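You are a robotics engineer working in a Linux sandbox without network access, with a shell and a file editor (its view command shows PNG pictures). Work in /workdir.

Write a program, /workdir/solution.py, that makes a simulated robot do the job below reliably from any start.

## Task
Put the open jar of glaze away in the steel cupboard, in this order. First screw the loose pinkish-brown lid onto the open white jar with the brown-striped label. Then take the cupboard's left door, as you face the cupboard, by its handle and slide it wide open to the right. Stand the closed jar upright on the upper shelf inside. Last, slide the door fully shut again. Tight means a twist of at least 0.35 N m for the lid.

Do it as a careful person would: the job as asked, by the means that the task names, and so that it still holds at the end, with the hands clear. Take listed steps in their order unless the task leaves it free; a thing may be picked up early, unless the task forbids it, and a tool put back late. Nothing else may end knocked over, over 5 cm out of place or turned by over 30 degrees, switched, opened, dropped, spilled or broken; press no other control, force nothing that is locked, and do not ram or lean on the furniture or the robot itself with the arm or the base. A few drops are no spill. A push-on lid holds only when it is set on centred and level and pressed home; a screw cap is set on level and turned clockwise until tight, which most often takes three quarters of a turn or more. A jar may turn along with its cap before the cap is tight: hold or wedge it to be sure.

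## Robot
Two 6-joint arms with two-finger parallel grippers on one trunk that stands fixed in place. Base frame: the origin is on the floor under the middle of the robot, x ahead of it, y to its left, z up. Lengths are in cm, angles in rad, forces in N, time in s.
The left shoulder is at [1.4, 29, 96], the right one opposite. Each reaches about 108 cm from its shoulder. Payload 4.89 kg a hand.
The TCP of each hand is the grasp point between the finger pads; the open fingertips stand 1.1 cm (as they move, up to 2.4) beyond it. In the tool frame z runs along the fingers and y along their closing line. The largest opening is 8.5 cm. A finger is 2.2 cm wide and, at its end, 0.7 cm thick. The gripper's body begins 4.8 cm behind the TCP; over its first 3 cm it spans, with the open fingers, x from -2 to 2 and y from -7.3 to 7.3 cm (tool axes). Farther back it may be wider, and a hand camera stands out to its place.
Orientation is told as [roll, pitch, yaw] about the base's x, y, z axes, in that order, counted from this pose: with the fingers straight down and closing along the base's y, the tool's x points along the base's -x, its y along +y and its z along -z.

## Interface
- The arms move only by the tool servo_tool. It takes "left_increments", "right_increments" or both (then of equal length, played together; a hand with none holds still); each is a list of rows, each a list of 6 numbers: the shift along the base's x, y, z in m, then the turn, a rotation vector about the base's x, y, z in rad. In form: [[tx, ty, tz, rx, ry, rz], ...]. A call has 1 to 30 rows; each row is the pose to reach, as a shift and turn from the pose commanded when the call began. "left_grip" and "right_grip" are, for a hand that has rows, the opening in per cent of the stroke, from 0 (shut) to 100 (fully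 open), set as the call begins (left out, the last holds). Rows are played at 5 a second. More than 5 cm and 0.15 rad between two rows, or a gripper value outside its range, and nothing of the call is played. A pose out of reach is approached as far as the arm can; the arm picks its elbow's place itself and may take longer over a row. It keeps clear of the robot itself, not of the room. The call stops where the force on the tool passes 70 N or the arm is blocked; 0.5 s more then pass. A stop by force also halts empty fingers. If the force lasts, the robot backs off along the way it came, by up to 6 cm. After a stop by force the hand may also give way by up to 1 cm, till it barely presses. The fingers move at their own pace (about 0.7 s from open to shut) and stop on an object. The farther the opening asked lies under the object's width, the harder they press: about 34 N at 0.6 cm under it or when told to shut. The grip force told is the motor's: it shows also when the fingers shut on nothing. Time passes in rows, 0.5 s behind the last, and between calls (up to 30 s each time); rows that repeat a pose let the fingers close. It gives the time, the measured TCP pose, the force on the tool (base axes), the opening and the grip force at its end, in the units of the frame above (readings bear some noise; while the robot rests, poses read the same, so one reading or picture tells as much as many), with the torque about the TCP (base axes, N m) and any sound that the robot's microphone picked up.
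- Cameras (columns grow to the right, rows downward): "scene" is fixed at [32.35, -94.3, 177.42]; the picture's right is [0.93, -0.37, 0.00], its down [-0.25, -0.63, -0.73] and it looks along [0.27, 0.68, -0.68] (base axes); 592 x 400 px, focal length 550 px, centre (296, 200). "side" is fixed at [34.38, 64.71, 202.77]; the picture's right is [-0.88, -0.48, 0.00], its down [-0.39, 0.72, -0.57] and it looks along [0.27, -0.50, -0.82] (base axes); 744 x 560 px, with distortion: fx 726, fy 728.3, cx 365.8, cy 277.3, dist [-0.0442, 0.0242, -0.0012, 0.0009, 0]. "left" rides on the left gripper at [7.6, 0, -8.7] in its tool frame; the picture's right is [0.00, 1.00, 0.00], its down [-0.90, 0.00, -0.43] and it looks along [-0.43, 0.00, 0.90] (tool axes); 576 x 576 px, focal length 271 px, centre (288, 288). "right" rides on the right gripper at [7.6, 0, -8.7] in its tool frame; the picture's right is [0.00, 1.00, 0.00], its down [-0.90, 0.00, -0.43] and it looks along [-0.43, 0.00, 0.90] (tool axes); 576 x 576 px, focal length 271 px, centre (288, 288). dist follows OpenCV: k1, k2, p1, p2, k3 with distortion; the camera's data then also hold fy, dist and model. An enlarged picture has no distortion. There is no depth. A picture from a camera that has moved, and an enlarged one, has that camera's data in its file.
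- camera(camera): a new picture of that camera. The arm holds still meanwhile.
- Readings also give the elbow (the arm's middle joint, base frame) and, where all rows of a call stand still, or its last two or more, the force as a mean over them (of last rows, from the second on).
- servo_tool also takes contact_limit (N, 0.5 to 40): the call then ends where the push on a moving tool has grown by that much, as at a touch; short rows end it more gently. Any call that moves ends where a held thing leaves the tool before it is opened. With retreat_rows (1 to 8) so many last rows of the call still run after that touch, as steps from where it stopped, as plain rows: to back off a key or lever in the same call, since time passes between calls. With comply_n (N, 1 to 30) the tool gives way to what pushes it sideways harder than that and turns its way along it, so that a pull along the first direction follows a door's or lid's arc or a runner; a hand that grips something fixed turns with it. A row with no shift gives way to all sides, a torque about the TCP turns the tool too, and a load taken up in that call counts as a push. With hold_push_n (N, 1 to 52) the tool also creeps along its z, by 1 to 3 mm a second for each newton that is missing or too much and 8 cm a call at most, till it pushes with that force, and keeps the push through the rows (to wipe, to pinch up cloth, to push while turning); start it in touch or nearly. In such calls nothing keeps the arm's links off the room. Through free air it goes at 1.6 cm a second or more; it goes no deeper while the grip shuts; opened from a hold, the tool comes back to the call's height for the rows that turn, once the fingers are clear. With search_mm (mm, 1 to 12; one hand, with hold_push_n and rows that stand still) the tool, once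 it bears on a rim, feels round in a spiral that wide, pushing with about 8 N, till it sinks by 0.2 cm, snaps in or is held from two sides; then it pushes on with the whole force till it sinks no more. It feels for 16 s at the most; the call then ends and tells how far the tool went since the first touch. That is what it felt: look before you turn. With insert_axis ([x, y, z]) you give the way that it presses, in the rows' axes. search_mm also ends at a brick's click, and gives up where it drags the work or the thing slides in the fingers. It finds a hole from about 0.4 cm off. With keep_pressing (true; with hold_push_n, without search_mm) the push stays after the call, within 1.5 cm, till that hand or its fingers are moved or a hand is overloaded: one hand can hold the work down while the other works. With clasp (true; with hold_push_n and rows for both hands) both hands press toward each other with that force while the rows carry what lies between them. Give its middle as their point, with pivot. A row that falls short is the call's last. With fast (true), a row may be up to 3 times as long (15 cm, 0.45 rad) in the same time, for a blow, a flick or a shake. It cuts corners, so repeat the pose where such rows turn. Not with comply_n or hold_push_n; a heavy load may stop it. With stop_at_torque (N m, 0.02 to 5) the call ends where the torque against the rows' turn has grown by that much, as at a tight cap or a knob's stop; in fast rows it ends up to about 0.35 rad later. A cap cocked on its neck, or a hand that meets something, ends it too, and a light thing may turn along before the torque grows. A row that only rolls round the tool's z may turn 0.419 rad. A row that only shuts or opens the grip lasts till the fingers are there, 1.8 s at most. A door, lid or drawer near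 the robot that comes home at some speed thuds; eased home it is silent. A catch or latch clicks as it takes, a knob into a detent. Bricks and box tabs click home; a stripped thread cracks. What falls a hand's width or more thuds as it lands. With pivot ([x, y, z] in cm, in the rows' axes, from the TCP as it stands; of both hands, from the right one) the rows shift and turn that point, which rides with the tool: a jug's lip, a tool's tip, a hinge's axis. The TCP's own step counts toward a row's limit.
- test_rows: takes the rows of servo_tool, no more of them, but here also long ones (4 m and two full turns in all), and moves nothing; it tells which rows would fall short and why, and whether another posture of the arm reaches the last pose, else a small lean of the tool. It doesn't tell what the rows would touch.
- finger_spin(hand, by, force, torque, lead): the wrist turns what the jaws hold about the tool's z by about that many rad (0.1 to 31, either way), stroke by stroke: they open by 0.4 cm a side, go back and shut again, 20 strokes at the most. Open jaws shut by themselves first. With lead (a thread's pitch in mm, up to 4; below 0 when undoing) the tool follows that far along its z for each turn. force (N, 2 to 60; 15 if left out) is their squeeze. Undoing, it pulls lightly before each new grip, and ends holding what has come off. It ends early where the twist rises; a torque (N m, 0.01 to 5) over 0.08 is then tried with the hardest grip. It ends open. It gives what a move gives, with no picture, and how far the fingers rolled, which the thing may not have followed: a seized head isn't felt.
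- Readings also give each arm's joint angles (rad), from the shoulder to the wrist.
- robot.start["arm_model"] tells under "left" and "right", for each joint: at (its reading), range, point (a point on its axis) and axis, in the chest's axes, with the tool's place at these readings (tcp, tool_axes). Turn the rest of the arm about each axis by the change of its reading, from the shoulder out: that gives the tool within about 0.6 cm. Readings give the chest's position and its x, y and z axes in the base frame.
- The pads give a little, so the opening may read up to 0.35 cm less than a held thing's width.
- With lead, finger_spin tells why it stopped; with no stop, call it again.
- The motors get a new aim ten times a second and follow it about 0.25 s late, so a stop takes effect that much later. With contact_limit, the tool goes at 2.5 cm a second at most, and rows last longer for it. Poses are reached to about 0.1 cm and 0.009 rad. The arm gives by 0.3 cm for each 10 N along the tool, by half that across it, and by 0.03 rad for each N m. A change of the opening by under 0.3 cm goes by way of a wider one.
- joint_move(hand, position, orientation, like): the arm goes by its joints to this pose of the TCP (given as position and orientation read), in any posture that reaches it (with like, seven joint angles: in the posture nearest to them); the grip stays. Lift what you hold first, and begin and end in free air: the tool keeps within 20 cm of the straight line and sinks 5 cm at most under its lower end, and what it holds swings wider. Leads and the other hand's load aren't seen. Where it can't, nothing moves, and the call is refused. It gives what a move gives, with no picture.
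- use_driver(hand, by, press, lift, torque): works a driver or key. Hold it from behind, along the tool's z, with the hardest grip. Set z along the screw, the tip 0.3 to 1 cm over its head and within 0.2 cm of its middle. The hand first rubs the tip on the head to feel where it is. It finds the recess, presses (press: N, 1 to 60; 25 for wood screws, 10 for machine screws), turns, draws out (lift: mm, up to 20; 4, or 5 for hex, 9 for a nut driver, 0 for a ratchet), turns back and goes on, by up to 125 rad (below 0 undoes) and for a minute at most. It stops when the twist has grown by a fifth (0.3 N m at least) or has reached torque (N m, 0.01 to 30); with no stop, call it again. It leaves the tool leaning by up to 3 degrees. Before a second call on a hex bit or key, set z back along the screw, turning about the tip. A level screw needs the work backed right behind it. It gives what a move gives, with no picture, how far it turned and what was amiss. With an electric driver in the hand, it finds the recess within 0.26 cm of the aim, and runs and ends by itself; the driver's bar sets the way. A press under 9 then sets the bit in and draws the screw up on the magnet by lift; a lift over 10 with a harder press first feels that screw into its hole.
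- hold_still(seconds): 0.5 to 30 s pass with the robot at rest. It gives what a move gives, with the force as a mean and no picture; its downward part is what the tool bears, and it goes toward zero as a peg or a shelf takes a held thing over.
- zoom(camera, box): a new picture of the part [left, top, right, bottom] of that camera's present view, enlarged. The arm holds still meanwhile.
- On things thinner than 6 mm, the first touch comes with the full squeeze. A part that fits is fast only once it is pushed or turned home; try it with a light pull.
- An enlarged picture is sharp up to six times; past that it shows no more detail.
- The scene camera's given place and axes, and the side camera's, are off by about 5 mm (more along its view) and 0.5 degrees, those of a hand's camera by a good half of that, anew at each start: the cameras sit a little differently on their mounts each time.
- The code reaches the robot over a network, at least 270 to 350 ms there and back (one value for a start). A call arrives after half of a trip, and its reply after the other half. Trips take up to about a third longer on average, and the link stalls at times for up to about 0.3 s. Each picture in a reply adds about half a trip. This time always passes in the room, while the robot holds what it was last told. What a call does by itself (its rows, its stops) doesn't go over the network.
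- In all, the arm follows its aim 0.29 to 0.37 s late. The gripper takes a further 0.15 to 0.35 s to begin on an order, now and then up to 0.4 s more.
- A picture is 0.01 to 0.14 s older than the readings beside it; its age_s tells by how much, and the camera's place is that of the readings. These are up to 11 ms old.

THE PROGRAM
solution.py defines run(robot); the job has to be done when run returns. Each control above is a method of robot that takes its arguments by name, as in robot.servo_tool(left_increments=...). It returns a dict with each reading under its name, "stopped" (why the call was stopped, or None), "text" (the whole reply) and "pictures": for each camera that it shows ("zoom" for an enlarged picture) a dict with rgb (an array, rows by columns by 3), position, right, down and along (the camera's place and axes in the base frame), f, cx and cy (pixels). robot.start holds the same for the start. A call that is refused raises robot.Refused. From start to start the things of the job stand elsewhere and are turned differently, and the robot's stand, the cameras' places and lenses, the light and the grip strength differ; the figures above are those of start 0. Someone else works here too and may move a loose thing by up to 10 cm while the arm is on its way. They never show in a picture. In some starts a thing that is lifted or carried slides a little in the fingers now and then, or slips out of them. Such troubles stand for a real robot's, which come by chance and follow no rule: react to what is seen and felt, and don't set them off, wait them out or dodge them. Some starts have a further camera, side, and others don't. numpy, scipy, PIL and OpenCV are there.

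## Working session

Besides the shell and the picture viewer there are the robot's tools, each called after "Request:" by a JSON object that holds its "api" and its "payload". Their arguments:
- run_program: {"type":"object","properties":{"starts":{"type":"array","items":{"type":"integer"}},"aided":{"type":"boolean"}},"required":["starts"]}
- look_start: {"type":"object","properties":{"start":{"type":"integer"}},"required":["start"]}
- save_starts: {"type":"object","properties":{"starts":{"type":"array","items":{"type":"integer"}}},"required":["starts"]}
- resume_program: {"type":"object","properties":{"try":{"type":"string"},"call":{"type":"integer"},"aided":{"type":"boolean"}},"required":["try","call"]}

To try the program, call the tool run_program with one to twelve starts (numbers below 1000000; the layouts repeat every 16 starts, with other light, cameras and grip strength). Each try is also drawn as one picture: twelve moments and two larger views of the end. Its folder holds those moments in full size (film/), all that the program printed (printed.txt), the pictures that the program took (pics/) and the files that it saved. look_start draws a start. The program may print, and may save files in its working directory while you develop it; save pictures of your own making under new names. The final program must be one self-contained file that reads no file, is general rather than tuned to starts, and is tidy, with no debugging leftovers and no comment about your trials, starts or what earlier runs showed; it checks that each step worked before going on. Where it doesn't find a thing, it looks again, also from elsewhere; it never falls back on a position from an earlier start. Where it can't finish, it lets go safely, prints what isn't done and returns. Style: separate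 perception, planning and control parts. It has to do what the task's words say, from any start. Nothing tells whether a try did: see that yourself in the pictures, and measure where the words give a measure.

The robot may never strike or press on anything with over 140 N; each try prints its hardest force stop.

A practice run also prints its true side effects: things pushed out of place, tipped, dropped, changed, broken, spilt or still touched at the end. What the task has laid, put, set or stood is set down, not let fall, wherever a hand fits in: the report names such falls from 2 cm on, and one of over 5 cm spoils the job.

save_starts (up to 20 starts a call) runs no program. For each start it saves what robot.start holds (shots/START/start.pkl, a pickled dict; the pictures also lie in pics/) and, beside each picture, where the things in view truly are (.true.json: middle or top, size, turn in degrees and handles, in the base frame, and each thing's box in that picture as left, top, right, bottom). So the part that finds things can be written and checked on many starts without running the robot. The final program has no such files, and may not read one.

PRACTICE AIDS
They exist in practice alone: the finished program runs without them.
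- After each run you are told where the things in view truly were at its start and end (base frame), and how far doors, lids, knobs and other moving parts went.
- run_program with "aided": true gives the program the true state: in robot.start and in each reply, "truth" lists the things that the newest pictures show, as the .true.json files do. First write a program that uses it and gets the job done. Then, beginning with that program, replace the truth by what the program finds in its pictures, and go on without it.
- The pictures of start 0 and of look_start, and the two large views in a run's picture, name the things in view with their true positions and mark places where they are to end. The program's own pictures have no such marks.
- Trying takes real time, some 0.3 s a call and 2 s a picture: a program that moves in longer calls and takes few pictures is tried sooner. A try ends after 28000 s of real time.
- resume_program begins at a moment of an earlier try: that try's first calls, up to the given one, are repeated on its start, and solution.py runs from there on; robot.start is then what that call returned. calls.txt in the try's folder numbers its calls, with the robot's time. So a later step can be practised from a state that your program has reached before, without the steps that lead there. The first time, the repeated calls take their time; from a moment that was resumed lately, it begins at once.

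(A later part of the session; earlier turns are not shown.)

```bash
cd /workdir/dev; cat p1c_rings.py p1d_clutter.py p1e_eye.py
```

```text
@dataclass(frozen=True)
class Ring:
    """A round top: the mix of log colours in which it stands out, and its edges.

    An edge is a radius, a weight that is positive where the mix grows outward, and a depth:
    where its wall faces the camera, the edge shows that far under the top. Slopes of the mix
    that are under the faint one count for little. A ring that is there scores at least so
    much from near and from far.
    """

    mix: tuple
    edges: tuple
    faint: float
    near_score: float
    far_score: float

    def image(self, view):
        return np.log(view.rgb + 20.0) @ np.float32(self.mix)


LID_RING = Ring(mix=(1.0, -0.8, -0.2), edges=((3.2, -1.0, 1.5),),
                faint=0.15, near_score=0.52, far_score=0.52)
JAR_MOUTH = Ring(mix=(0.3, 0.4, 0.3), edges=((2.61, 0.3, 0.0), (2.61, 0.33, 1.6), (2.86, -0.37, 0.0)),
                 faint=0.4, near_score=0.29, far_score=0.22)


@dataclass(frozen=True)
class Thing:
    """An upright round thing, known by the ring on its top."""

    name: str
    ring: Ring
    radius: float
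    height: float
    foot: np.ndarray = None

    @property
    def top(self):
        return self.foot + self.height * UP

    def at(self, foot):
        return replace(self, foot=foot)


LID = Thing("lid", LID_RING, 3.22, 1.5)
OPEN_JAR = Thing("jar", JAR_MOUTH, 3.78, 11.3)
COVERED_JAR = Thing("jar", LID_RING, 3.78, 11.95)
CLOSED_JAR = Thing("jar", LID_RING, 3.78, 11.65)


def ring_scores(view, ring, plane, grid, cell):
    """How well the ring fits with its middle at each point of a grid on a plane."""
    image, toward = ring.image(view), plane.inner(view.frame.point) - grid

    def directions(depth, side):
        """The way in which the mix grows, where that is toward the camera (1) or away (-1)."""
        flat = view.sample(plane.outer(grid - depth * UP), image)
        slope = np.nan_to_num(slopes(blurred(flat, 0.7)))
        shows = side * (slope[0] * toward[..., 0] + slope[1] * toward[..., 1]) > 0
        return shows * slope / np.sqrt((slope ** 2).sum(axis=0) + (ring.faint * cell) ** 2)

    span = cell * np.arange(-int(3.6 / cell), int(3.6 / cell) + 1)
    offsets = np.meshgrid(span, span)
    radius = np.hypot(*offsets) + 1e-9
    scores, on_top = 0.0, directions(0.0, 1)
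    for edge, weight, depth in ring.edges:
        band = np.exp(-((radius - edge) / cell) ** 2)
        for part, offset in zip(on_top + directions(depth, -1), offsets):
            kernel = weight * band / band.sum() * offset / radius
            scores += cv2.filter2D(part, -1, kernel, borderType=cv2.BORDER_CONSTANT)
    return scores


def best_ring(views, ring, plane, reach, cell, tolerance=0.0):
    """The ring's middle on a plane, within reach of its origin along both axes, and the score."""
    spans = [cell * np.arange(-count, count + 1) for count in (np.add(reach, 4.0) / cell).astype(int)]
    x, y = np.meshgrid(*spans)
    grid = np.dstack([x, y, 0 * x])
    spread = np.ones((1 + 2 * round(tolerance / cell),) * 2)
    scores = np.mean([cv2.dilate(ring_scores(view, ring, plane, grid, cell), spread)
                      for view in views], axis=0)
    scores[(np.abs(x) > reach[0]) | (np.abs(y) > reach[1])] = -1.0
    peak = ndimage.label(scores >= scores.max() - 0.03)[0]
    weights = (scores - scores.max() + 0.03) * (peak == peak.flat[scores.argmax()])
    return plane.outer(np.tensordot(weights, grid, 2) / weights.sum()), float(scores.max())


def pattern(view):
    """The fine pattern of a view in brightness and in colour."""
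    logs = np.log(view.rgb + 20.0)
    mixes = np.dstack([logs.mean(axis=-1), 0.5 * (logs[..., 0] - logs[..., 2])])
    return blurred(mixes, 1.0) - blurred(mixes, 3.0)


def beside(view, things):
    """The pixels of a view that show none of these things."""
    mask = np.ones(view.rgb.shape[:2], np.uint8)
    for thing in things:
        rim = (thing.radius + 1.5) * np.array([level(angle) for angle in all_round(16)])
        corners = view.project(np.concatenate([thing.foot + rim, thing.top + UP + rim]))
        cv2.fillConvexPoly(mask, cv2.convexHull(corners.astype(np.int32)), 0)
    return mask > 0


def find_clutter(views, cupboard, things):
    """Points (cupboard axes) of whatever stands on the top beside these things.

    They are where the first view's edges show in the other views too.
    """
    def window(first, second):
        return blurred(first[..., 0] * second[..., 0] + first[..., 1] * second[..., 1], 2.2)

    own, *others = map(pattern, views)
    pixels = np.dstack(np.meshgrid(np.arange(own.shape[1]), np.arange(own.shape[0])))
    camera = views[0].frame.point
    rays = (views[0].on_plane(pixels, TOP_Z) - camera) / (TOP_Z - camera[2])
    heights = TOP_Z + np.arange(-6.0, 20.0, 0.5)
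    energy = window(own, own)
    best, best_z = np.zeros_like(energy), np.zeros_like(energy)
    for z in heights:
        points = camera + rays * (z - camera[2])
        seen = [view.sample(points, image, 0.0) for view, image in zip(views[1:], others)]
        matches = [2 * window(own, other) / (energy + window(other, other) + 1e-4) for other in seen]
        match = 1.2 * np.mean(matches, axis=0) - 0.2 * np.min(matches, axis=0)
        best_z[match > best] = z
        best = np.maximum(best, match)
    steepness = np.linalg.norm(np.dstack(slopes(own)), axis=-1)
    sure = ((steepness > 0.6 * cv2.dilate(steepness, np.ones((13, 13))))
            & (best > 0.7) & (best_z > TOP_Z + 1.7) & (best_z < heights[-2])
            & beside(views[0], things))
    points = cupboard.inner(camera + rays[sure] * (best_z[sure, None] - camera[2]))
    on_top = (points[:, :2] > (1.0, 1.0 - TOP_WIDTH)) & (points[:, :2] < (TOP_DEPTH - 2.0, -1.0))
    return points[on_top.all(axis=1)]


class Eye:
    """A hand camera, whose place on the hand is corrected by the look of the fingers."""

    def __init__(self, hand):
        self.hand = hand
        camera = View(hand.body.robot.start["pictures"][hand.name]).frame
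        self.tool_axes = camera.axes.T @ hand.pose.axes
        self.mount = hand.pose.inner(camera.point)

    def shot(self):
        """A new picture with the pose of the tool."""
        picture = self.hand.body.picture(self.hand.name)
        return picture, Pose(self.hand.pose.point, View(picture).frame.axes @ self.tool_axes)

    def view(self, shot=None):
        picture, tool = shot or self.shot()
        return View(picture, tool.outer(self.mount))

    def calibrate(self, shots):
        offsets = [camera_offset(self.view(shot), shot[1]) for shot in shots]
        self.mount = self.mount + np.median(offsets, axis=0)


def find_near(view, thing, reach=13.0):
    """The thing as it stands within reach of where it was, or None."""
    rough, _ = best_ring([view], thing.ring, Pose(thing.top, np.eye(3)), (reach, reach), 0.1)
    top, score = best_ring([view], thing.ring, Pose(rough, np.eye(3)), (0.5, 0.5), 0.05)
    return thing.at(top - thing.height * UP) if score >= thing.ring.near_score else None


def find_held_lid(view, lid):
    """The lid as it hangs level in the fingers, told by its outline, or None."""
    outward = np.array([level(angle) for angle in all_round(72)])
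    facing = (outward * (view.frame.point - lid.foot - lid.radius * outward)).sum(axis=1) > 0
    outline = np.where(facing[:, None], 3.2 * outward, 3.08 * outward + lid.height * UP)
    image = np.dstack([LID_RING.image(view), np.log(view.rgb + 20.0).mean(axis=-1)])
    foot = lid.foot
    for sigma, brightness, steps in ((3.0, 0.0, (0.3, 0.2, 0.1)), (0.8, 2.0, (0.05, 0.03, 0.015))):
        def contrast(feet, image=blurred(image, sigma), step=0.04 * max(sigma, 1.0) * outward):
            inside, outside = (view.sample(feet[:, None] + outline + side * step, image, 0.0)
                               for side in (-1, 1))
            colour, light = np.moveaxis(inside - outside, -1, 0)
            return (np.tanh(colour / 0.1) + brightness * np.tanh(np.abs(light) / 0.5)).mean(axis=1)

        foot, score = climb(contrast, foot, steps)
    return lid.at(foot) if score > 0.6 else None


def find_on_top(views, thing, cupboard):
    """The thing as it stands anywhere on the cupboard's top, or None."""
    reach = np.array([TOP_DEPTH, TOP_WIDTH]) / 2
    middle = Pose(cupboard.outer((reach[0], -reach[1], TOP_Z + thing.height)), cupboard.axes)
    top, score = best_ring(views, thing.ring, middle, reach, 0.12, 0.12)
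    return thing.at(at_height(top, TOP_Z)) if score >= thing.ring.far_score else None
```

```bash
cd /workdir/dev; cat p2a_model.py p2b_route.py
```

```text
# ----------------------------------------------------------------------------
# Planning: the arms' kinematics, the room's clearance and the choice of paths
# ----------------------------------------------------------------------------

UPPER_ARM, FOREARM, WRIST_SIDE, WRIST_LINK, HAND_LENGTH = 42.5, 39.2, 13.4, 10.0, 24.21
ELBOW, WRIST = 2, 4


class Arm:
    """One arm's kinematics, with the elbow up and the wrist bent as at the start."""

    def __init__(self, name, start):
        model = start["arm_model"][name]
        self.name = name
        self.side = math.copysign(1.0, model["axis"][0][2])
        self.base = np.add(start["chest position"], model["point"][0])
        ranges = np.delete(model["range"], 2, axis=0)
        self.low, self.high = ranges[:, 0] + 0.1, ranges[:, 1] - 0.1
        self.low[[ELBOW, WRIST]] = 0.2, 0.35
        self.high[WRIST] = 2.44

    def links(self, joints):
        """The places and directions along the arm for rows of joint angles."""
        q = np.atleast_2d(joints)
        ahead, inward = self._plane(self.side * q[:, 0])

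        def leaning(angle):
            return np.sin(angle)[:, None] * ahead + np.cos(angle)[:, None] * UP

        lean = q[:, 1] + q[:, 2] - q[:, 3] + math.pi / 2
        link = leaning(lean)
        elbow = self.base + UPPER_ARM * leaning(q[:, 1])
        wrist = elbow + FOREARM * leaning(q[:, 1] + q[:, 2])
        z = np.cos(q[:, 4:5]) * inward + np.sin(q[:, 4:5]) * leaning(lean + math.pi / 2)
        x = -np.cos(q[:, 5:6]) * link - np.sin(q[:, 5:6]) * self.side * np.cross(z, link)
        tcp = wrist + WRIST_SIDE * inward + WRIST_LINK * link + HAND_LENGTH * z
        return inward, elbow, wrist, link, tcp, np.stack([x, np.cross(z, x), z], axis=-1)

    def poses(self, joints):
        return list(map(Pose, *self.links(joints)[-2:]))

    def solve(self, poses):
        """Joint angles for a run of poses, or None if the arm cannot follow it."""
        axes = np.array([pose.axes for pose in poses])
        x, z = axes[:, :, 0], axes[:, :, 2]
        centre = np.array([pose.point for pose in poses]) - HAND_LENGTH * z - self.base
        distance = np.hypot(centre[:, 0], centre[:, 1])
        if distance.min() < WRIST_SIDE + 3.0:
            return None
        heading = (np.arctan2(centre[:, 1], centre[:, 0])
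                   - self.side * np.arcsin(WRIST_SIDE / distance))
        ahead, inward = self._plane(heading)
        bend = np.arccos(np.clip((z * inward).sum(1), -1, 1))
        lean = np.arctan2((z * ahead).sum(1), z[:, 2]) - math.pi / 2
        link = np.sin(lean)[:, None] * ahead + np.cos(lean)[:, None] * UP
        wrist = centre - WRIST_LINK * link
        out, up = (wrist * ahead).sum(1), wrist[:, 2]
        cosine = (out ** 2 + up ** 2 - UPPER_ARM ** 2 - FOREARM ** 2) / (2 * UPPER_ARM * FOREARM)
        elbow = np.arccos(np.clip(cosine, -1, 1))
        shoulder = np.arctan2(out, up) - np.arctan2(FOREARM * np.sin(elbow),
                                                    UPPER_ARM + FOREARM * np.cos(elbow))
        pitch = (shoulder + elbow + math.pi / 2 - lean - self.low[3]) % math.tau + self.low[3]
        roll = np.arctan2(self.side * (np.cross(x, link) * z).sum(1), -(link * x).sum(1))
        q = np.column_stack([self.side * heading, shoulder, elbow, pitch, bend, roll])
        smooth = len(q) < 2 or np.abs(np.diff(q, axis=0)).max() < 0.45
        return q if smooth and self.allows(q) else None

    def allows(self, joints):
        """Whether joint angles lie within the ranges, and the arm is not folded onto itself."""
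        q = np.atleast_2d(joints)
        out = (UPPER_ARM * np.sin(q[:, 1]) + FOREARM * np.sin(q[:, 1] + q[:, 2])
               + WRIST_LINK * np.cos(q[:, 1] + q[:, 2] - q[:, 3]))
        unfolded = (out > 12.0) & (q[:, ELBOW] < 1.87 + 0.33 * q[:, 3])
        return bool(np.all(q >= self.low) and np.all(q <= self.high) and np.all(unfolded))

    def balls(self, joints, opening, load=()):
        """Balls that cover the arm, the hand and its load: centres and radii."""
        inward, elbow, wrist, link, tcp, axes = self.links(joints)
        shoulder = self.base + 13.8 * inward
        corner = wrist + WRIST_SIDE * inward
        centre = corner + WRIST_LINK * link
        rods = [(shoulder + 0.25 * (elbow - self.base), elbow + 13.8 * inward, 5.2, 7),
                (elbow + 15.5 * inward, elbow + inward, 6.4, 4),
                (elbow + 0.7 * inward, wrist + 0.7 * inward, 4.4, 10),
                (wrist - 2.0 * inward, corner, 4.5, 5),
                (corner - 2.5 * link, centre, 4.5, 4),
                (centre - 2.5 * axes[:, :, 2], tcp - 13.0 * axes[:, :, 2], 4.3, 5)]
        centres = [np.linspace(a, b, count, axis=1) for a, b, _, count in rods]
        radii = [np.full(count, radius) for _, _, radius, count in rods]
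        hand = np.array(hand_balls(opening) + list(load))
        centres.append(tcp[:, None] + np.einsum("nij,kj->nki", axes, hand[:, :3]))
        return np.concatenate(centres, axis=1), np.concatenate(radii + [hand[:, 3]])

    def obstacle(self, joints, opening):
        """The balls that the other arm keeps out of; the robot wants more room round the links."""
        centres, radii = self.balls(joints, opening)
        radii[:HAND_BALLS.start] += 2.0
        radii[UPPER_BALLS] += 3.0
        return centres, radii

    def _plane(self, heading):
        cos, sin, zero = np.cos(heading), np.sin(heading), np.zeros_like(heading)
        return np.column_stack([cos, sin, zero]), self.side * np.column_stack([-sin, cos, zero])


UPPER_BALLS, FOREARM_BALLS = slice(0, 11), slice(11, 19)
WRIST_BALLS, HAND_BALLS, FINGER_BALLS = slice(26, None), slice(35, None), slice(39, None)


def hand_balls(opening):
    """Balls (x, y, z, radius) in tool axes that cover the gripper and its camera."""
    half, tip = opening / 2, fingertip_reach(opening)
    balls = [(0, 0, -9.8, 4.0), (7.9, 0, -10.2, 2.2), (5.0, 0, -11.5, 1.6), (-4.0, 0, -10.7, 2.3)]
    for side in (-1, 1):
        balls += [(0, side * (half + 0.3), tip - 1.0, 1.0), (0, side * (half + 0.7), tip - 2.7, 1.2),
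                  (0, side * (half + 1.4), tip - 4.6, 1.6), (0, side * (half / 2 + 3.3), -6.3, 2.0),
                  (0, side * 2.2, -6.9, 2.2)]
    return balls


def box_distance(points, low, high):
    """The distance of points from an upright box, negative inside it."""
    beyond = np.maximum(np.subtract(low, points), np.subtract(points, high))
    return np.linalg.norm(np.maximum(beyond, 0), axis=-1) + np.minimum(beyond.max(axis=-1), 0)


def post_distance(points, foot, radius, height):
    """The distance of points from an upright cylinder, negative inside it."""
    out = np.linalg.norm(points[..., :2] - foot[:2], axis=-1) - radius
    up = np.abs(points[..., 2] - foot[2] - height / 2) - height / 2
    return np.hypot(np.maximum(out, 0), np.maximum(up, 0)) + np.minimum(np.maximum(out, up), 0)


class Clutter:
    """The distance from whatever stands on the cupboard's top, in its axes.

    Glass hardly shows in the pictures, so the top counts as full behind a given depth.
    """

    ORIGIN = np.array([-15.0, -TOP_WIDTH - 15.0, TOP_Z])
    SHAPE = (int(TOP_DEPTH) + 30, int(TOP_WIDTH) + 30, 40)

    def __init__(self, points=(), depth=0.0):
        self.points = np.reshape(points, (-1, 3))
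        heights = np.full(self.SHAPE[:2], -1.0)
        heights[15 + int(min(depth, TOP_DEPTH - 5)):-15, 15:-15] = 15.0
        cells = np.round(self.points - self.ORIGIN).astype(int)
        np.maximum.at(heights, (cells[:, 0], cells[:, 1]), cells[:, 2])
        self.grid = ndimage.distance_transform_edt(np.arange(self.SHAPE[2]) > heights[..., None]) - 0.3

    def distance(self, points):
        index = points - self.ORIGIN
        inside = np.clip(index, 0, np.subtract(self.SHAPE, 1))
        near = ndimage.map_coordinates(self.grid, np.moveaxis(inside, -1, 0), order=1)
        return np.hypot(np.maximum(near, 0), np.linalg.norm(index - inside, axis=-1))


@dataclass(frozen=True)
class Room:
    """Everything that an arm has to keep clear of."""

    cupboard: Pose
    clutter: Clutter
    things: dict = field(default_factory=dict)
    door: float = 0.0
    parked: tuple = ()
    handle: bool = True

    def having(self, thing):
        return replace(self, things={**self.things, thing.name: thing})

    def without(self, thing):
        others = {name: other for name, other in self.things.items() if name != thing.name}
        return replace(self, things=others)

    def distance(self, points, leeway=0.0):
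        """The distance of points from the room; for each, the top and shelf lie lower by its leeway."""
        local = self.cupboard.inner(points)
        left, right = POST_V[0], -TOP_WIDTH - POST_V[0]
        supports = [((0, -TOP_WIDTH, APRON_Z), (TOP_DEPTH, 0, TOP_Z)),
                    ((SHELF_U - 1, right, 0), (TOP_DEPTH, left, SHELF_Z))]
        boxes = [((FRONT_U - 1, right, LINTEL_Z), (TOP_DEPTH, left, APRON_Z)),
                 ((FRONT_U, POST_V[1], 0), (TOP_DEPTH, left, APRON_Z)),
                 ((FRONT_U, right, 0), (TOP_DEPTH, POST_V[1] - self.door, APRON_Z)),
                 ((-300, -300, 0), (TOP_DEPTH, -TOP_WIDTH - 35, TOP_Z + 10))]
        bars = [-TOP_WIDTH - HANDLE[1]] + [HANDLE[1] - self.door] * self.handle
        boxes += [((HANDLE[0] - 0.7, v - 1, HANDLE[2] - 7), (FRONT_U, v + 1, HANDLE[2] + 7))
                  for v in bars]
        gaps = [box_distance(local, *box) for box in boxes]
        gaps += [box_distance(local + np.multiply.outer(leeway, UP), *box) for box in supports]
        gaps += [self.clutter.distance(local), TOP_DEPTH - local[..., 0], 55.0 - local[..., 1]]
        gaps += [post_distance(points, thing.foot, thing.radius, thing.height)
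                 for thing in self.things.values()]
        return np.min(gaps, axis=0)

    def clearance(self, arm, joints, opening=FULL_OPENING, load=()):
        """For each row of joint angles, the least gap to the room and the robot itself."""
        centres, radii = arm.balls(joints, opening, load)
        stand = [box_distance(centres, (-13, -57, 73), (17, 57, 80)),
                 post_distance(centres, (0, 0, 0), 8.0, 80.0),
                 post_distance(centres, (-8, 0, 0), 4.0, 150.0),
                 np.linalg.norm(centres - (-4.0, 0.0, 155.0), axis=-1) - 10.0]
        leeway = np.where(np.arange(len(radii)) >= FINGER_BALLS.start, 3.0, 0.0)
        gaps = [(np.min(stand + [self.distance(centres, leeway)], axis=0) - radii).min(axis=1)]
        own = WRIST_BALLS
        base = post_distance(centres[:, own], arm.base - 16.0 * UP, 7.0, 24.0)
        gaps.append((base - radii[own]).min(axis=1))
        gaps.append(ball_gap(centres[:, own], radii[own], centres[:, UPPER_BALLS], radii[UPPER_BALLS]))
        gaps.append(ball_gap(centres[:, HAND_BALLS], radii[HAND_BALLS],
                             centres[:, FOREARM_BALLS], radii[FOREARM_BALLS]) + 1.5)
        if self.parked:
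            gaps.append(ball_gap(centres, radii, *self.parked))
        return np.min(gaps, axis=0)


def ball_gap(centres, radii, others, other_radii):
    """The least gap between two sets of balls, for each row of them."""
    squares = ((centres ** 2).sum(-1)[:, :, None] + (others ** 2).sum(-1)[:, None]
               - 2 * centres @ np.swapaxes(others, 1, 2))
    return (np.sqrt(np.maximum(squares, 0)) - radii[:, None] - other_radii).min(axis=(1, 2))


REST = np.array([-0.9, -0.5, 1.7, 1.2, math.pi / 2, 0.0])
JOINT_WEIGHTS = np.array([1.0, 1.0, 0.7, 0.4, 0.35, 0.15])


def joint_distance(first, second):
    return np.linalg.norm((first - second) * JOINT_WEIGHTS, axis=-1)


def joint_line(start, end, step=0.025):
    return np.linspace(start, end, 2 + int(joint_distance(start, end) / step))


class Router:
    """Finds a clear way through an arm's joint space: two trees grow toward each other."""

    MARGIN, ATTEMPTS = 4.0, 1200

    def __init__(self, room, arm, start, goal, opening, load=()):
        self.arm, self.gaps = arm, lambda joints: room.clearance(arm, joints, opening, load)
        self.ends = np.array([np.clip(start, arm.low, arm.high), goal])
        self.end_gaps = self.gaps(self.ends)
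        self.random = np.random.default_rng(0)

    def corners(self):
        """The joint angles at the corners of the way, or None."""
        start, goal = self.ends
        if self._clear(start, goal):
            return [start, goal]
        trees = [[[start]], [[goal]]]
        for attempt in range(self.ATTEMPTS):
            grown, other = trees[attempt % 2], trees[1 - attempt % 2]
            aim = (start + (goal - start) * self.random.random()
                   + self.random.normal(size=6) * (0.3 + min(1.0, attempt / 400)))
            branch = min(grown, key=lambda way: joint_distance(way[-1], aim))
            stride = self.random.uniform(0.1, 0.5) / joint_distance(branch[-1], aim)
            corner = branch[-1] + (aim - branch[-1]) * min(1.0, stride)
            if not self._clear(branch[-1], corner):
                continue
            grown.append(branch + [corner])
            meeting = min(other, key=lambda way: joint_distance(way[-1], corner))
            if self._clear(corner, meeting[-1]):
                way = grown[-1] + meeting[::-1]
                return self._shortened(way[::-1] if attempt % 2 else way)
        return None

    def _clear(self, start, end):
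        """Whether a straight joint move keeps the margin, which is less near a tight end."""
        line = joint_line(start, end)
        if not self.arm.allows(line):
            return False
        needed = np.full(len(line), self.MARGIN)
        for joints, gap in zip(self.ends, self.end_gaps):
            needed = np.minimum(needed, gap - 0.3 + 8.0 * joint_distance(line, joints))
        return bool(np.all(self.gaps(line) >= needed))

    def _shortened(self, way):
        for _ in range(40):
            if len(way) < 3:
                break
            i, j = sorted(self.random.choice(len(way) - 1, 2, replace=False))
            first, second = (way[k] + (way[k + 1] - way[k]) * self.random.random() for k in (i, j))
            if self._clear(first, second):
                way = way[:i + 1] + [first, second] + way[j + 1:]
        return way
```

```bash
cd /workdir/dev; cat p2c_plans.py
```

```text
LID_OPENING, HANDLE_OPENING = 7.85, 5.0
LID_LIFT, LID_SEAT_Z = 15.0, 10.5
JAR_LIFT = 1.5
CARRYING_GRIPS = ((7.0, 0.35), (7.0, 0.45))
HOLDING_GRIPS = ((4.5, 0.3), (6.0, 0.45))
SCREW_STROKE, TIGHTENING_TURN = 1.5, 0.3
SHELF_DEPTH = SHELF_U + 8.0


@dataclass(frozen=True)
class Plan:
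    """The tool's key poses in a step: in to the grip, on with the thing, out without it."""

    way_in: list
    way_on: list = ()
    way_out: list = ()
    opening: float = FULL_OPENING
    joints: np.ndarray = None
    score: float = 0.0
    partner: "Plan" = None

    @property
    def grip(self):
        return self.way_in[-1]

    @property
    def end(self):
        return [self.grip, *self.way_on][-1]

    def shifted(self, shift):
        ways = {way: getattr(self, way) for way in ("way_in", "way_on", "way_out")}
        return replace(self, **{way: [pose.shifted(shift) for pose in ways[way]] for way in ways})


@dataclass(frozen=True)
class Load:
    """A thing in the hand, as it stood while the tool had a certain pose."""

    thing: Thing
    grip: Pose

    @property
    def balls(self):
        """Balls in tool axes that cover the thing."""
        thing, radius = self.thing, min(1.3, self.thing.height / 2)
        heights = np.linspace(radius, thing.height - radius, math.ceil(thing.height / 4))
        centres = [thing.foot + z * UP + (thing.radius - radius) * level(angle)
                   for z in heights for angle in all_round(8)]
        return [(*centre, radius) for centre in self.grip.inner(centres)]

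    def tool_for(self, foot, swing=0.0):
        """The tool's pose when it has brought the thing's foot to a place and swung it round."""
        return self.grip.turned(swing, self.thing.foot).shifted(foot - self.thing.foot)

    def thing_at(self, tool):
        return self.thing.at(tool.outer(self.grip.inner(self.thing.foot)))


def ranked(plans):
    return sorted(filter(None, plans), key=lambda plan: -plan.score)


def best_plan(plans):
    return next(iter(ranked(plans)), None)


class Planner:
    """Picks, for one arm, the clearest of many ways to do each step; None if there is none."""

    LEAST_GAP, AMPLE_GAP = 0.6, 3.0
    HANDY_REACH = 78.0

    def __init__(self, arm, room, helper):
        self.arm, self.room, self.helper = arm, room, helper
        self.cupboard, self.jar = room.cupboard, room.things.get("jar")

    def survey(self, v):
        """Four poses in front of the top from which the hand camera sees it around v."""
        axes = tool_axes(self.cupboard.heading, 1.06, math.pi)
        places = np.array([(-3, v - 14, 128), (-3, v, 129), (-4, v + 14, 127), (4, v + 3, 120)])
        plans = []
        for back in (0.0, 4.0, 8.0, 12.0, 16.0):
            points = self.cupboard.outer(places - (back, 0, back / 2))
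            plan = Plan([Pose(point, axes) for point in points])
            plans.append(self._rated(plan, self.room, cost=0.2 * back))
        return best_plan(plans)

    def shelf_view(self):
        """A pose before the open door from which the hand camera sees the shelf."""
        plans = []
        for slant, pitch in itertools.product(np.linspace(-0.75, 0.75, 11), (0.35, 0.5, 0.65)):
            point = self.cupboard.outer((-1.0, -27.0 - 8.0 * slant, SHELF_Z + 13.0))
            plan = Plan([Pose(point, tool_axes(self.cupboard.heading + slant, pitch))])
            plans.append(self._rated(plan, self.room, cost=abs(slant) + pitch))
        return best_plan(plans)

    def lid_pick(self):
        """Take the lid from above, leaning if need be, so that it can be set on the jar."""
        lid, plans = self.room.things["lid"], []
        for heading, lean in itertools.product(all_round(24), (0.0, 0.25, 0.5, 0.7)):
            axes = tool_axes(heading, math.pi / 2 - lean)
            grip = Pose(lid.top + 0.3 * UP, axes).backed(0.25 + 0.7 * lean)
            entry = grip.backed(LID_LIFT / math.cos(lean))
            plan = Plan([entry, grip.backed(3.5), grip], [grip.shifted(UP), entry], (), LID_OPENING)
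            plans.append(self._rated(plan, self.room.without(lid), Load(lid, grip), 1.5 * lean))
        return next((plan for plan in ranked(plans) if self.lid_setting(Load(lid, plan.grip))), None)

    def lid_setting(self, load):
        """Hold the lid beside the jar's mouth, where both can be seen, and then set it on."""
        lean = math.acos(min(1.0, -load.grip.axes[2, 2]))
        room, plans = self.room.without(self.jar).without(LID), []
        for swing in np.linspace(-1.5, 1.5, 11):
            seat = load.tool_for(self.jar.foot + LID_SEAT_Z * UP, swing)
            entry = seat.shifted(4.5 * UP - (4.0 + 5.0 * lean) * level(seat.heading))
            plan = Plan([entry], [seat.shifted(2.5 * UP), seat], [seat.backed(5.0)], LID_OPENING)
            plans.append(self._rated(plan, room, load, 0.5 * abs(swing)))
        return best_plan(plans)

    def screwing(self):
        """Take the lid on the jar from above, with room for a whole stroke of the wrist."""
        plans = []
        for heading in all_round(24):
            grip = Pose(self.jar.top + 0.3 * UP, tool_axes(heading, math.pi / 2))
            end = grip.turned(-SCREW_STROKE - TIGHTENING_TURN, self.jar.foot)
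            plan = Plan([grip.backed(4.5), grip], [end], [end.backed(4.5)], LID_OPENING)
            plans.append(self._rated(plan, self.room.without(self.jar)))
        return best_plan(plans)

    def holding(self):
        """Hold the jar where it stands, the camera underneath, while the helper screws the lid."""
        room = self.room.without(self.jar)
        return self._partnered(self._rated(Plan(plan.way_in[1:]), room, cost=cost)
                               for plan, cost in self._side_grips(HOLDING_GRIPS, math.pi))

    def meeting(self):
        """Swing the jar round to between the arms and hold it while the helper screws the lid."""
        base, room, plans = self.arm.base, self.room.without(self.jar), []
        out = at_height(self.jar.foot - base, 0.0)
        for (plan, cost), share in itertools.product(self._side_grips(HOLDING_GRIPS), (0.4, 0.5, 0.6)):
            across = share * (self.helper.base - base)[1] / np.linalg.norm(out)
            swing = math.asin(np.clip(across, -1, 1)) - math.atan2(out[1], out[0])
            lifted = plan.grip.shifted(3.0 * UP)
            way_on = [lifted.turned(angle, base) for angle in np.linspace(0, swing, 5)]
            plans.append(self._rated(replace(plan, way_on=way_on), room, Load(self.jar, plan.grip), cost))
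        return self._partnered(plans)

    def helping(self):
        """The planner of the helper, as if this arm were out of its way."""
        return Planner(self.helper, replace(self.room, parked=()), self.arm)

    def workable(self, in_place, least_score=-math.inf):
        """Whether the jar can be closed, where it stands or in the air, and then be put away."""
        room = self.room.without(LID).having(COVERED_JAR.at(self.jar.foot))
        covered = Planner(self.arm, room, self.helper)
        hold = covered.helping().holding() if in_place else covered.meeting()
        return bool(hold and hold.score > least_score
                    and ("lid" not in self.room.things or self.lid_pick()) and covered.shelving())

    def staging(self, test):
        """Bring the jar, barely lifted, to a free place where a planner passes the test."""
        jar = self.jar
        for foot in self._free_places():
            plans = []
            for plan, cost in self._side_grips(CARRYING_GRIPS):
                load, shift = Load(jar, plan.grip), foot - jar.foot
                lifted = plan.grip.shifted(JAR_LIFT * UP)
                way_on = [lifted, lifted.shifted(shift), plan.grip.shifted(shift)]
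                plan = replace(plan, way_on=way_on, way_out=plan.shifted(shift).way_in[-2::-1])
                plans.append(self._rated(plan, self.room.without(jar), load, cost))
            if any(plans) and test(Planner(self.arm, self.room.having(jar.at(foot)), self.helper)):
                return best_plan(plans)
        return None

    def shelving(self):
        """Carry the jar off the top, down before the open door and onto the shelf.

        Where the arm is cramped, the jar dips forward on the way down.
        """
        room = replace(self.room.without(self.jar), door=DOOR_TRAVEL)
        picks, plans = self._picks(room), []
        for dip in (0.0, 0.25, 0.5):
            for pick, slant, v in itertools.product(picks, np.linspace(-0.75, 0.75, 11),
                                                    (-20, -25, -30, -35)):
                load = Load(self.jar, pick.grip)
                way_on, way_out = self._way_to_shelf(load, slant, v, dip)
                plan = replace(pick, way_on=pick.way_on + way_on, way_out=way_out)
                cost = self.AMPLE_GAP - pick.score + 0.5 * abs(slant) + 0.04 * abs(v + 27) + 2 * dip
                plans.append(self._rated(plan, room, load, cost))
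            if any(plan.score > 1.0 for plan in ranked(plans)):
                break
        return best_plan(plans)

    def sliding(self, travel):
        """Take the door by its handle and slide it till it stands that far open."""
        room, plans = replace(self.room, door=0.0, handle=False), []
        for slant, pitch in itertools.product((0.0, -0.2, 0.2), (0.5, 0.65, 0.8, 0.95)):
            axes = tool_axes(self.cupboard.heading + slant, pitch, math.pi)
            grip, end = (Pose(self.cupboard.outer(HANDLE - (0, door, 0)), axes).backed(0.3)
                         for door in (self.room.door, travel))
            outward = -7.0 * self.cupboard.axes[:, 0]
            plan = Plan([grip.shifted(outward), grip], [end], [end.shifted(outward)], HANDLE_OPENING)
            plans.append(self._rated(plan, room, cost=0.5 * abs(slant) + pitch))
        return best_plan(plans)

    def _way_to_shelf(self, load, slant, v, dip):
        """The ways on, from before the top's edge, and out for a place and a slant on the shelf."""
        heading = self.cupboard.heading
        swing = math.remainder(heading + slant - load.grip.heading, math.tau)
        end = load.tool_for(self.cupboard.outer((SHELF_DEPTH, v, SHELF_Z)), swing)
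        outward = -level(heading + slant / 2) / math.cos(slant / 2)
        before = end.shifted((SHELF_DEPTH + 7.0) * outward)
        before = Pose(before.point, turn(np.cross(UP, level(heading + slant)), dip) @ before.axes)
        way_on = [before.shifted((TOP_Z + 3.0 - SHELF_Z) * UP), before.shifted(12.0 * UP),
                  end.shifted(3.5 * UP + 14.0 * outward), end.shifted(3.5 * UP), end]
        return way_on, [end.backed(7.5), end.backed(7.5).shifted(12.0 * outward)]

    def _free_places(self):
        """Places near the top's front with room for the hand around the jar, the best first."""
        grid = itertools.product(range(6, 20, 2), range(-66, -20, 3), [TOP_Z])
        feet = self.cupboard.outer(list(grid))
        gaps = self.room.without(self.jar).distance(feet + 2.0 * UP, leeway=20.0)
        reaches = np.linalg.norm((feet - self.arm.base)[:, :2], axis=1)
        merits = (np.minimum(gaps, 12.0) - 1.5 * np.maximum(reaches - self.HANDY_REACH, 0)
                  - 0.1 * np.linalg.norm(feet - self.jar.foot, axis=1)
                  - 0.3 * np.abs(self.cupboard.inner(feet)[:, 0] - 8.0))
        return [feet[index] for index in np.argsort(-merits)[:20] if gaps[index] > self.jar.radius + 2]

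    def _side_grips(self, grips, roll=0.0):
        """Ways in to the jar from the side, at these heights and pitches, each with its cost."""
        for slant, (height, pitch) in itertools.product(np.linspace(-1.2, 1.2, 17), grips):
            heading = self.cupboard.heading + slant
            point = self.jar.foot + height * UP - 0.4 * level(heading)
            grip = Pose(point, tool_axes(heading, pitch, roll))
            entry = Pose(at_height(grip.backed(15.0).point, TOP_Z + 19.0), grip.axes)
            yield Plan([entry, grip.backed(7.5), grip]), 0.5 * abs(slant)

    def _picks(self, room):
        """The best few plans that lift the jar and draw it out beyond the top's edge."""
        picks = []
        for plan, cost in self._side_grips(CARRYING_GRIPS):
            lifted, ahead = plan.grip.shifted(JAR_LIFT * UP), at_height(plan.grip.axes[:, 2], 0.0)
            back = (self.cupboard.inner(self.jar.foot)[0] + 7.0) / (ahead @ self.cupboard.axes[:, 0])
            plan = replace(plan, way_on=[lifted, lifted.shifted(-back * ahead)])
            picks.append(self._rated(plan, room, Load(self.jar, plan.grip), cost))
        return ranked(picks)[:6]

    def _partnered(self, holds):
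        """The best of these plans for holding the jar, with the helper's plan for screwing."""
        plans = []
        for hold in ranked(holds)[:8]:
            room = replace(self.room.having(Load(self.jar, hold.grip).thing_at(hold.end)),
                           parked=self.arm.obstacle(self.arm.solve([hold.end]), FULL_OPENING))
            partner = Planner(self.helper, room, self.arm).screwing()
            plans.append(partner and replace(hold, partner=partner, score=hold.score + partner.score))
        return best_plan(plans)

    def _rated(self, plan, room, load=None, cost=0.0):
        """The plan with its first joint angles and its score, or None if it cannot be followed."""
        ways = [plan.way_in, [plan.grip, *plan.way_on], [plan.end, *plan.way_out]]
        runs = [way[:1] + interpolate(way, 2.0, 0.15) for way in ways]
        joints = self.arm.solve(sum(runs, []))
        if joints is None:
            return None
        parts = np.split(joints, np.cumsum([len(run) for run in runs[:2]]))
        gap = min(room.clearance(self.arm, part, plan.opening, balls).min()
                  for part, balls in zip(parts, ((), load.balls if load else (), ())))
        strain = sum(max(0.0, 0.8 - joints[:, joint].min()) for joint in (ELBOW, WRIST))
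        score = min(gap, self.AMPLE_GAP) - 2.0 * strain - cost
        return replace(plan, joints=joints[0], score=score) if gap >= self.LEAST_GAP else None
```

```bash
cd /workdir/dev; cat p3_control.py
```

```text
# ----------------------------------------------------------------------------
# Control: paths become robot calls
# ----------------------------------------------------------------------------

class Body:
    """The link to the robot and its latest readings."""

    def __init__(self, robot):
        self.robot = robot
        self.readings = dict(robot.start)

    def call(self, control, **arguments):
        try:
            reply = getattr(self.robot, control)(**arguments)
        except self.robot.Refused as refusal:
            raise Setback(f"the robot refused a call: {refusal}") from refusal
        self.readings.update(reply)
        return reply

    def picture(self, camera):
        return self.call("camera", camera=camera)["pictures"][camera]


class Hand:
    """Moves one arm and reads its senses."""

    ROWS, ROW_TURN = 28, 0.11
    TOUCHED, TWISTED = "force on the tool changed", "torque grew"

    def __init__(self, body, name):
        self.body, self.name = body, name
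        self.arm = Arm(name, body.robot.start)

    def _reading(self, name):
        return np.array(self.body.readings[f"{self.name}_{name}"], float)

    @property
    def pose(self):
        axes = Rotation.from_euler("xyz", self._reading("orientation")).as_matrix() @ FINGERS_DOWN
        return Pose(self._reading("position"), axes)

    @property
    def joints(self):
        return np.delete(self._reading("joint angles"), 2)

    @property
    def force(self):
        return self._reading("wrist_force")

    @property
    def torque(self):
        return self._reading("wrist_torque")

    @property
    def opening(self):
        return float(self._reading("width"))

    def servo(self, rows, opening=None, awaited=None, **options):
        """Play rows; tell whether the awaited stop came. Any other stop is a setback."""
        options[f"{self.name}_increments"] = np.array(rows).tolist()
        if opening is not None:
            options[f"{self.name}_grip"] = 100 * min(opening / FULL_OPENING, 1.0)
        elif awaited is None:
            verdict = self.body.call("test_rows", **options)["text"]
            expect("would meet" not in verdict, verdict)
        stopped = self.body.call("servo_tool", **options)["stopped"]
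        return bool(stopped) and expect(awaited and awaited in stopped, stopped)

    def play(self, poses, **options):
        """Take the tool through poses, one a row, and see that it gets there."""
        origin, poses = self.pose, [*poses, poses[-1]]
        for first in range(0, len(poses), self.ROWS):
            part = poses[first:first + self.ROWS]
            rows = [[*(pose.point - origin.point) / 100, *turn_between(origin.axes, pose.axes)]
                    for pose in part]
            if self.servo(rows, **options):
                return True
            origin = part[-1]
            expect(np.linalg.norm(self.pose.point - origin.point) < 1.5
                   and np.linalg.norm(turn_between(self.pose.axes, origin.axes)) < 0.1,
                   f"the {self.name} arm fell short of its aim")
        return False

    def glide(self, poses, step=2.5, **options):
        """Move in straight lines through poses, by a step in each row."""
        return self.play(interpolate([self.pose, *poses], step, self.ROW_TURN), **options)

    def feel(self, poses, step=0.5, limit=5.0):
        """Move slowly through poses; tell whether something was touched."""
        return self.glide(poses, step, awaited=self.TOUCHED, contact_limit=limit)

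    def touch_down(self, pose, depth=2.0):
        """Go down, past a pose if need be, to a touch; tell how far over the pose that is."""
        touched = self.feel([pose.shifted(1.3 * UP)], limit=3.0)
        touched = touched or self.feel([pose.shifted(-depth * UP)], 0.15, 3.0)
        expect(touched, "nothing was felt under the hand")
        return self.pose.point[2] - pose.point[2]

    def ease_home(self, farthest, direction):
        """Creep toward a pose till a stop pushes back; tell whether one does."""
        for _ in range(5):
            if not self.feel([farthest], 0.1, 8.0):
                break
            for _ in range(3):
                self.glide([self.pose.shifted(0.2 * direction)], 0.05)
                if self.force @ direction < -8.0:
                    return True
        return False

    def set_opening(self, opening):
        self.play([self.pose] * 5, opening=opening)

    def follow(self, corners):
        """Move along straight lines in joint space; give the poses that were passed."""
        joints = np.concatenate([joint_line(*pair, 0.004) for pair in zip(corners, corners[1:])])
        poses = self.arm.poses(joints)
        points = np.array([pose.point for pose in poses])
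        axes = Rotation.from_matrix([pose.axes for pose in poses])
        shares = np.max([np.linalg.norm(np.diff(points, axis=0), axis=1) / 3.5,
                         (axes[1:] * axes[:-1].inv()).magnitude() / 0.1,
                         np.abs(np.diff(joints, axis=0)).max(axis=1) / 0.14], axis=0)
        rows = np.searchsorted(np.cumsum(shares), np.arange(1, shares.sum()))
        passed = interpolate([self.pose, poses[0]]) + [poses[row] for row in rows] + poses[-1:]
        self.play(passed)
        return passed

    def twist(self, angles, torque, **options):
        """Roll clockwise, to an angle in each row; tell whether the torque grew by that much."""
        rows = np.outer(angles, [0, 0, 0, *self.pose.axes[:, 2]])
        return self.servo(rows, awaited=self.TWISTED, stop_at_torque=torque, **options)


class Scene:
    """What is known of the room, shared by the two arms."""

    def __init__(self):
        self.room = None

    def change(self, **changes):
        self.room = replace(self.room, **changes)

    def place(self, thing):
        self.room = self.room.having(thing)

    def remove(self, thing):
        self.room = self.room.without(thing)

    def locate(self, name, view):
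        """Find a thing again in a close view and give its shift since it was last seen."""
        known = self.room.things[name]
        self.place(expect(find_near(view, known), f"the {name} is not where it was"))
        return self.room.things[name].foot - known.foot


class Worker:
    """One arm with its camera: it goes to things, takes them and leaves them."""

    WIDTHS = {"lid": 6.44, "jar": 7.52, "handle": 1.12}
    LEAST_JAR_WEIGHT = 1.8

    def __init__(self, body, name, scene):
        self.hand, self.scene = Hand(body, name), scene
        self.arm, self.eye = self.hand.arm, Eye(self.hand)
        self.helper = self.load = None
        self.opening, self.way_back = FULL_OPENING, []

    @property
    def room(self):
        other = self.helper.hand
        return replace(self.scene.room, parked=other.arm.obstacle(other.joints, other.opening))

    @property
    def planner(self):
        return Planner(self.arm, self.room, self.helper.arm)

    def go(self, joints):
        """Go through free air to these joint angles."""
        hand, balls = self.hand, self.load.balls if self.load else ()
        way = Router(self.room, self.arm, hand.joints, joints, hand.opening, balls).corners()
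        self.way_back += hand.follow(expect(way, f"the {hand.name} arm has no clear way"))

    def rest(self):
        if joint_distance(self.hand.joints, REST) > 0.1:
            self.go(REST)

    def travel(self, plan):
        """Go to where a plan begins, with the opening that it needs."""
        self.go(plan.joints)
        if not self.load and abs(self.hand.opening - plan.opening) > 0.3:
            self.hand.set_opening(plan.opening)
        self.opening = plan.opening

    def approach(self, name, choose, eye=None):
        """Go in to the grip of a thing, looking at it on the way; plan anew if it has moved."""
        for _ in range(3):
            plan = expect(choose(self.planner), f"the arm cannot get at the {name}")
            self.travel(plan)
            for number in range(len(plan.way_in) - 1):
                if number:
                    self.hand.glide([plan.way_in[number]], 2.0)
                shift = self.scene.locate(name, (eye or self.eye).view())
                if np.linalg.norm(shift) > 0.9:
                    self.hand.glide(plan.way_in[number::-1], 2.0)
                    break
                plan = plan.shifted(shift)
            else:
                touched = self.hand.feel(plan.way_in[-2:])
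                expect(not touched, f"the hand met something on its way to the {name}")
                return plan
        raise Setback(f"the {name} keeps moving")

    def holds(self, name):
        return abs(self.hand.opening - self.WIDTHS[name]) < 0.4

    def grip(self, name):
        self.hand.set_opening(0.0)
        expect(self.holds(name), f"the fingers shut to {self.hand.opening} cm, not on the {name}")

    def take(self, name, choose, eye=None):
        plan = self.approach(name, choose, eye)
        self.grip(name)
        self.load, self.way_back = Load(self.scene.room.things[name], plan.grip), [plan.grip]
        self.scene.remove(self.load.thing)
        return plan

    def carry(self, poses):
        """Take the load through poses; the level stretches are those low over a support."""
        name = self.load.thing.name
        for pose in poses:
            if abs(pose.point[2] - self.way_back[-1].point[2]) < 0.1:
                self._skim(pose)
            else:
                self.hand.glide([pose], 2.0)
            self.way_back.append(pose)
            expect(self.holds(name), f"the {name} has left the fingers")

    def release(self):
        """Open the fingers; a load is taken to stand under them, on the top or on the shelf."""
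        self.hand.set_opening(self.opening)
        if self.load:
            thing, self.load = self.load.thing_at(self.hand.pose), None
            support = TOP_Z if thing.foot[2] > APRON_Z else SHELF_Z
            self.scene.place(thing.at(at_height(thing.foot, support)))

    def let_go(self):
        """Put back what was carried off, open the fingers and draw the hand into the clear."""
        if self.load and self.holds(self.load.thing.name) and len(self.way_back) > 1:
            way = [self.hand.pose, *self.way_back[:0:-1]]
            self.hand.glide([pose.shifted(JAR_LIFT * UP) if pose.point[2] > TOP_Z else pose
                             for pose in way], 2.0)
            del self.way_back[1:]
            self.hand.touch_down(self.way_back[0])
        if self.load or self.hand.opening < self.opening - 0.3:
            self.release()
        self._back_off()

    def _skim(self, pose):
        """Move the jar slowly, so that the hand stops at once if it sinks or touches."""
        for _ in range(3):
            expect(self.holds("jar") and -self.hand.force[2] > self.LEAST_JAR_WEIGHT,
                   "the jar has slipped in the fingers")
            if not self.hand.feel([pose], limit=3.0):
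                return
        raise Setback("the jar keeps touching something")

    def _back_off(self):
        hand = self.hand
        poses = [hand.pose.backed(distance) for distance in (0.0, 2.5, 4.5, 8.0)]
        solved = [self.arm.solve([pose]) for pose in poses]
        gaps = [-math.inf if joints is None else self.room.clearance(self.arm, joints, hand.opening)[0]
                for joints in solved]
        best = np.argmax(np.minimum(gaps, Router.MARGIN))
        if best:
            hand.glide([poses[best]], 1.5)
```

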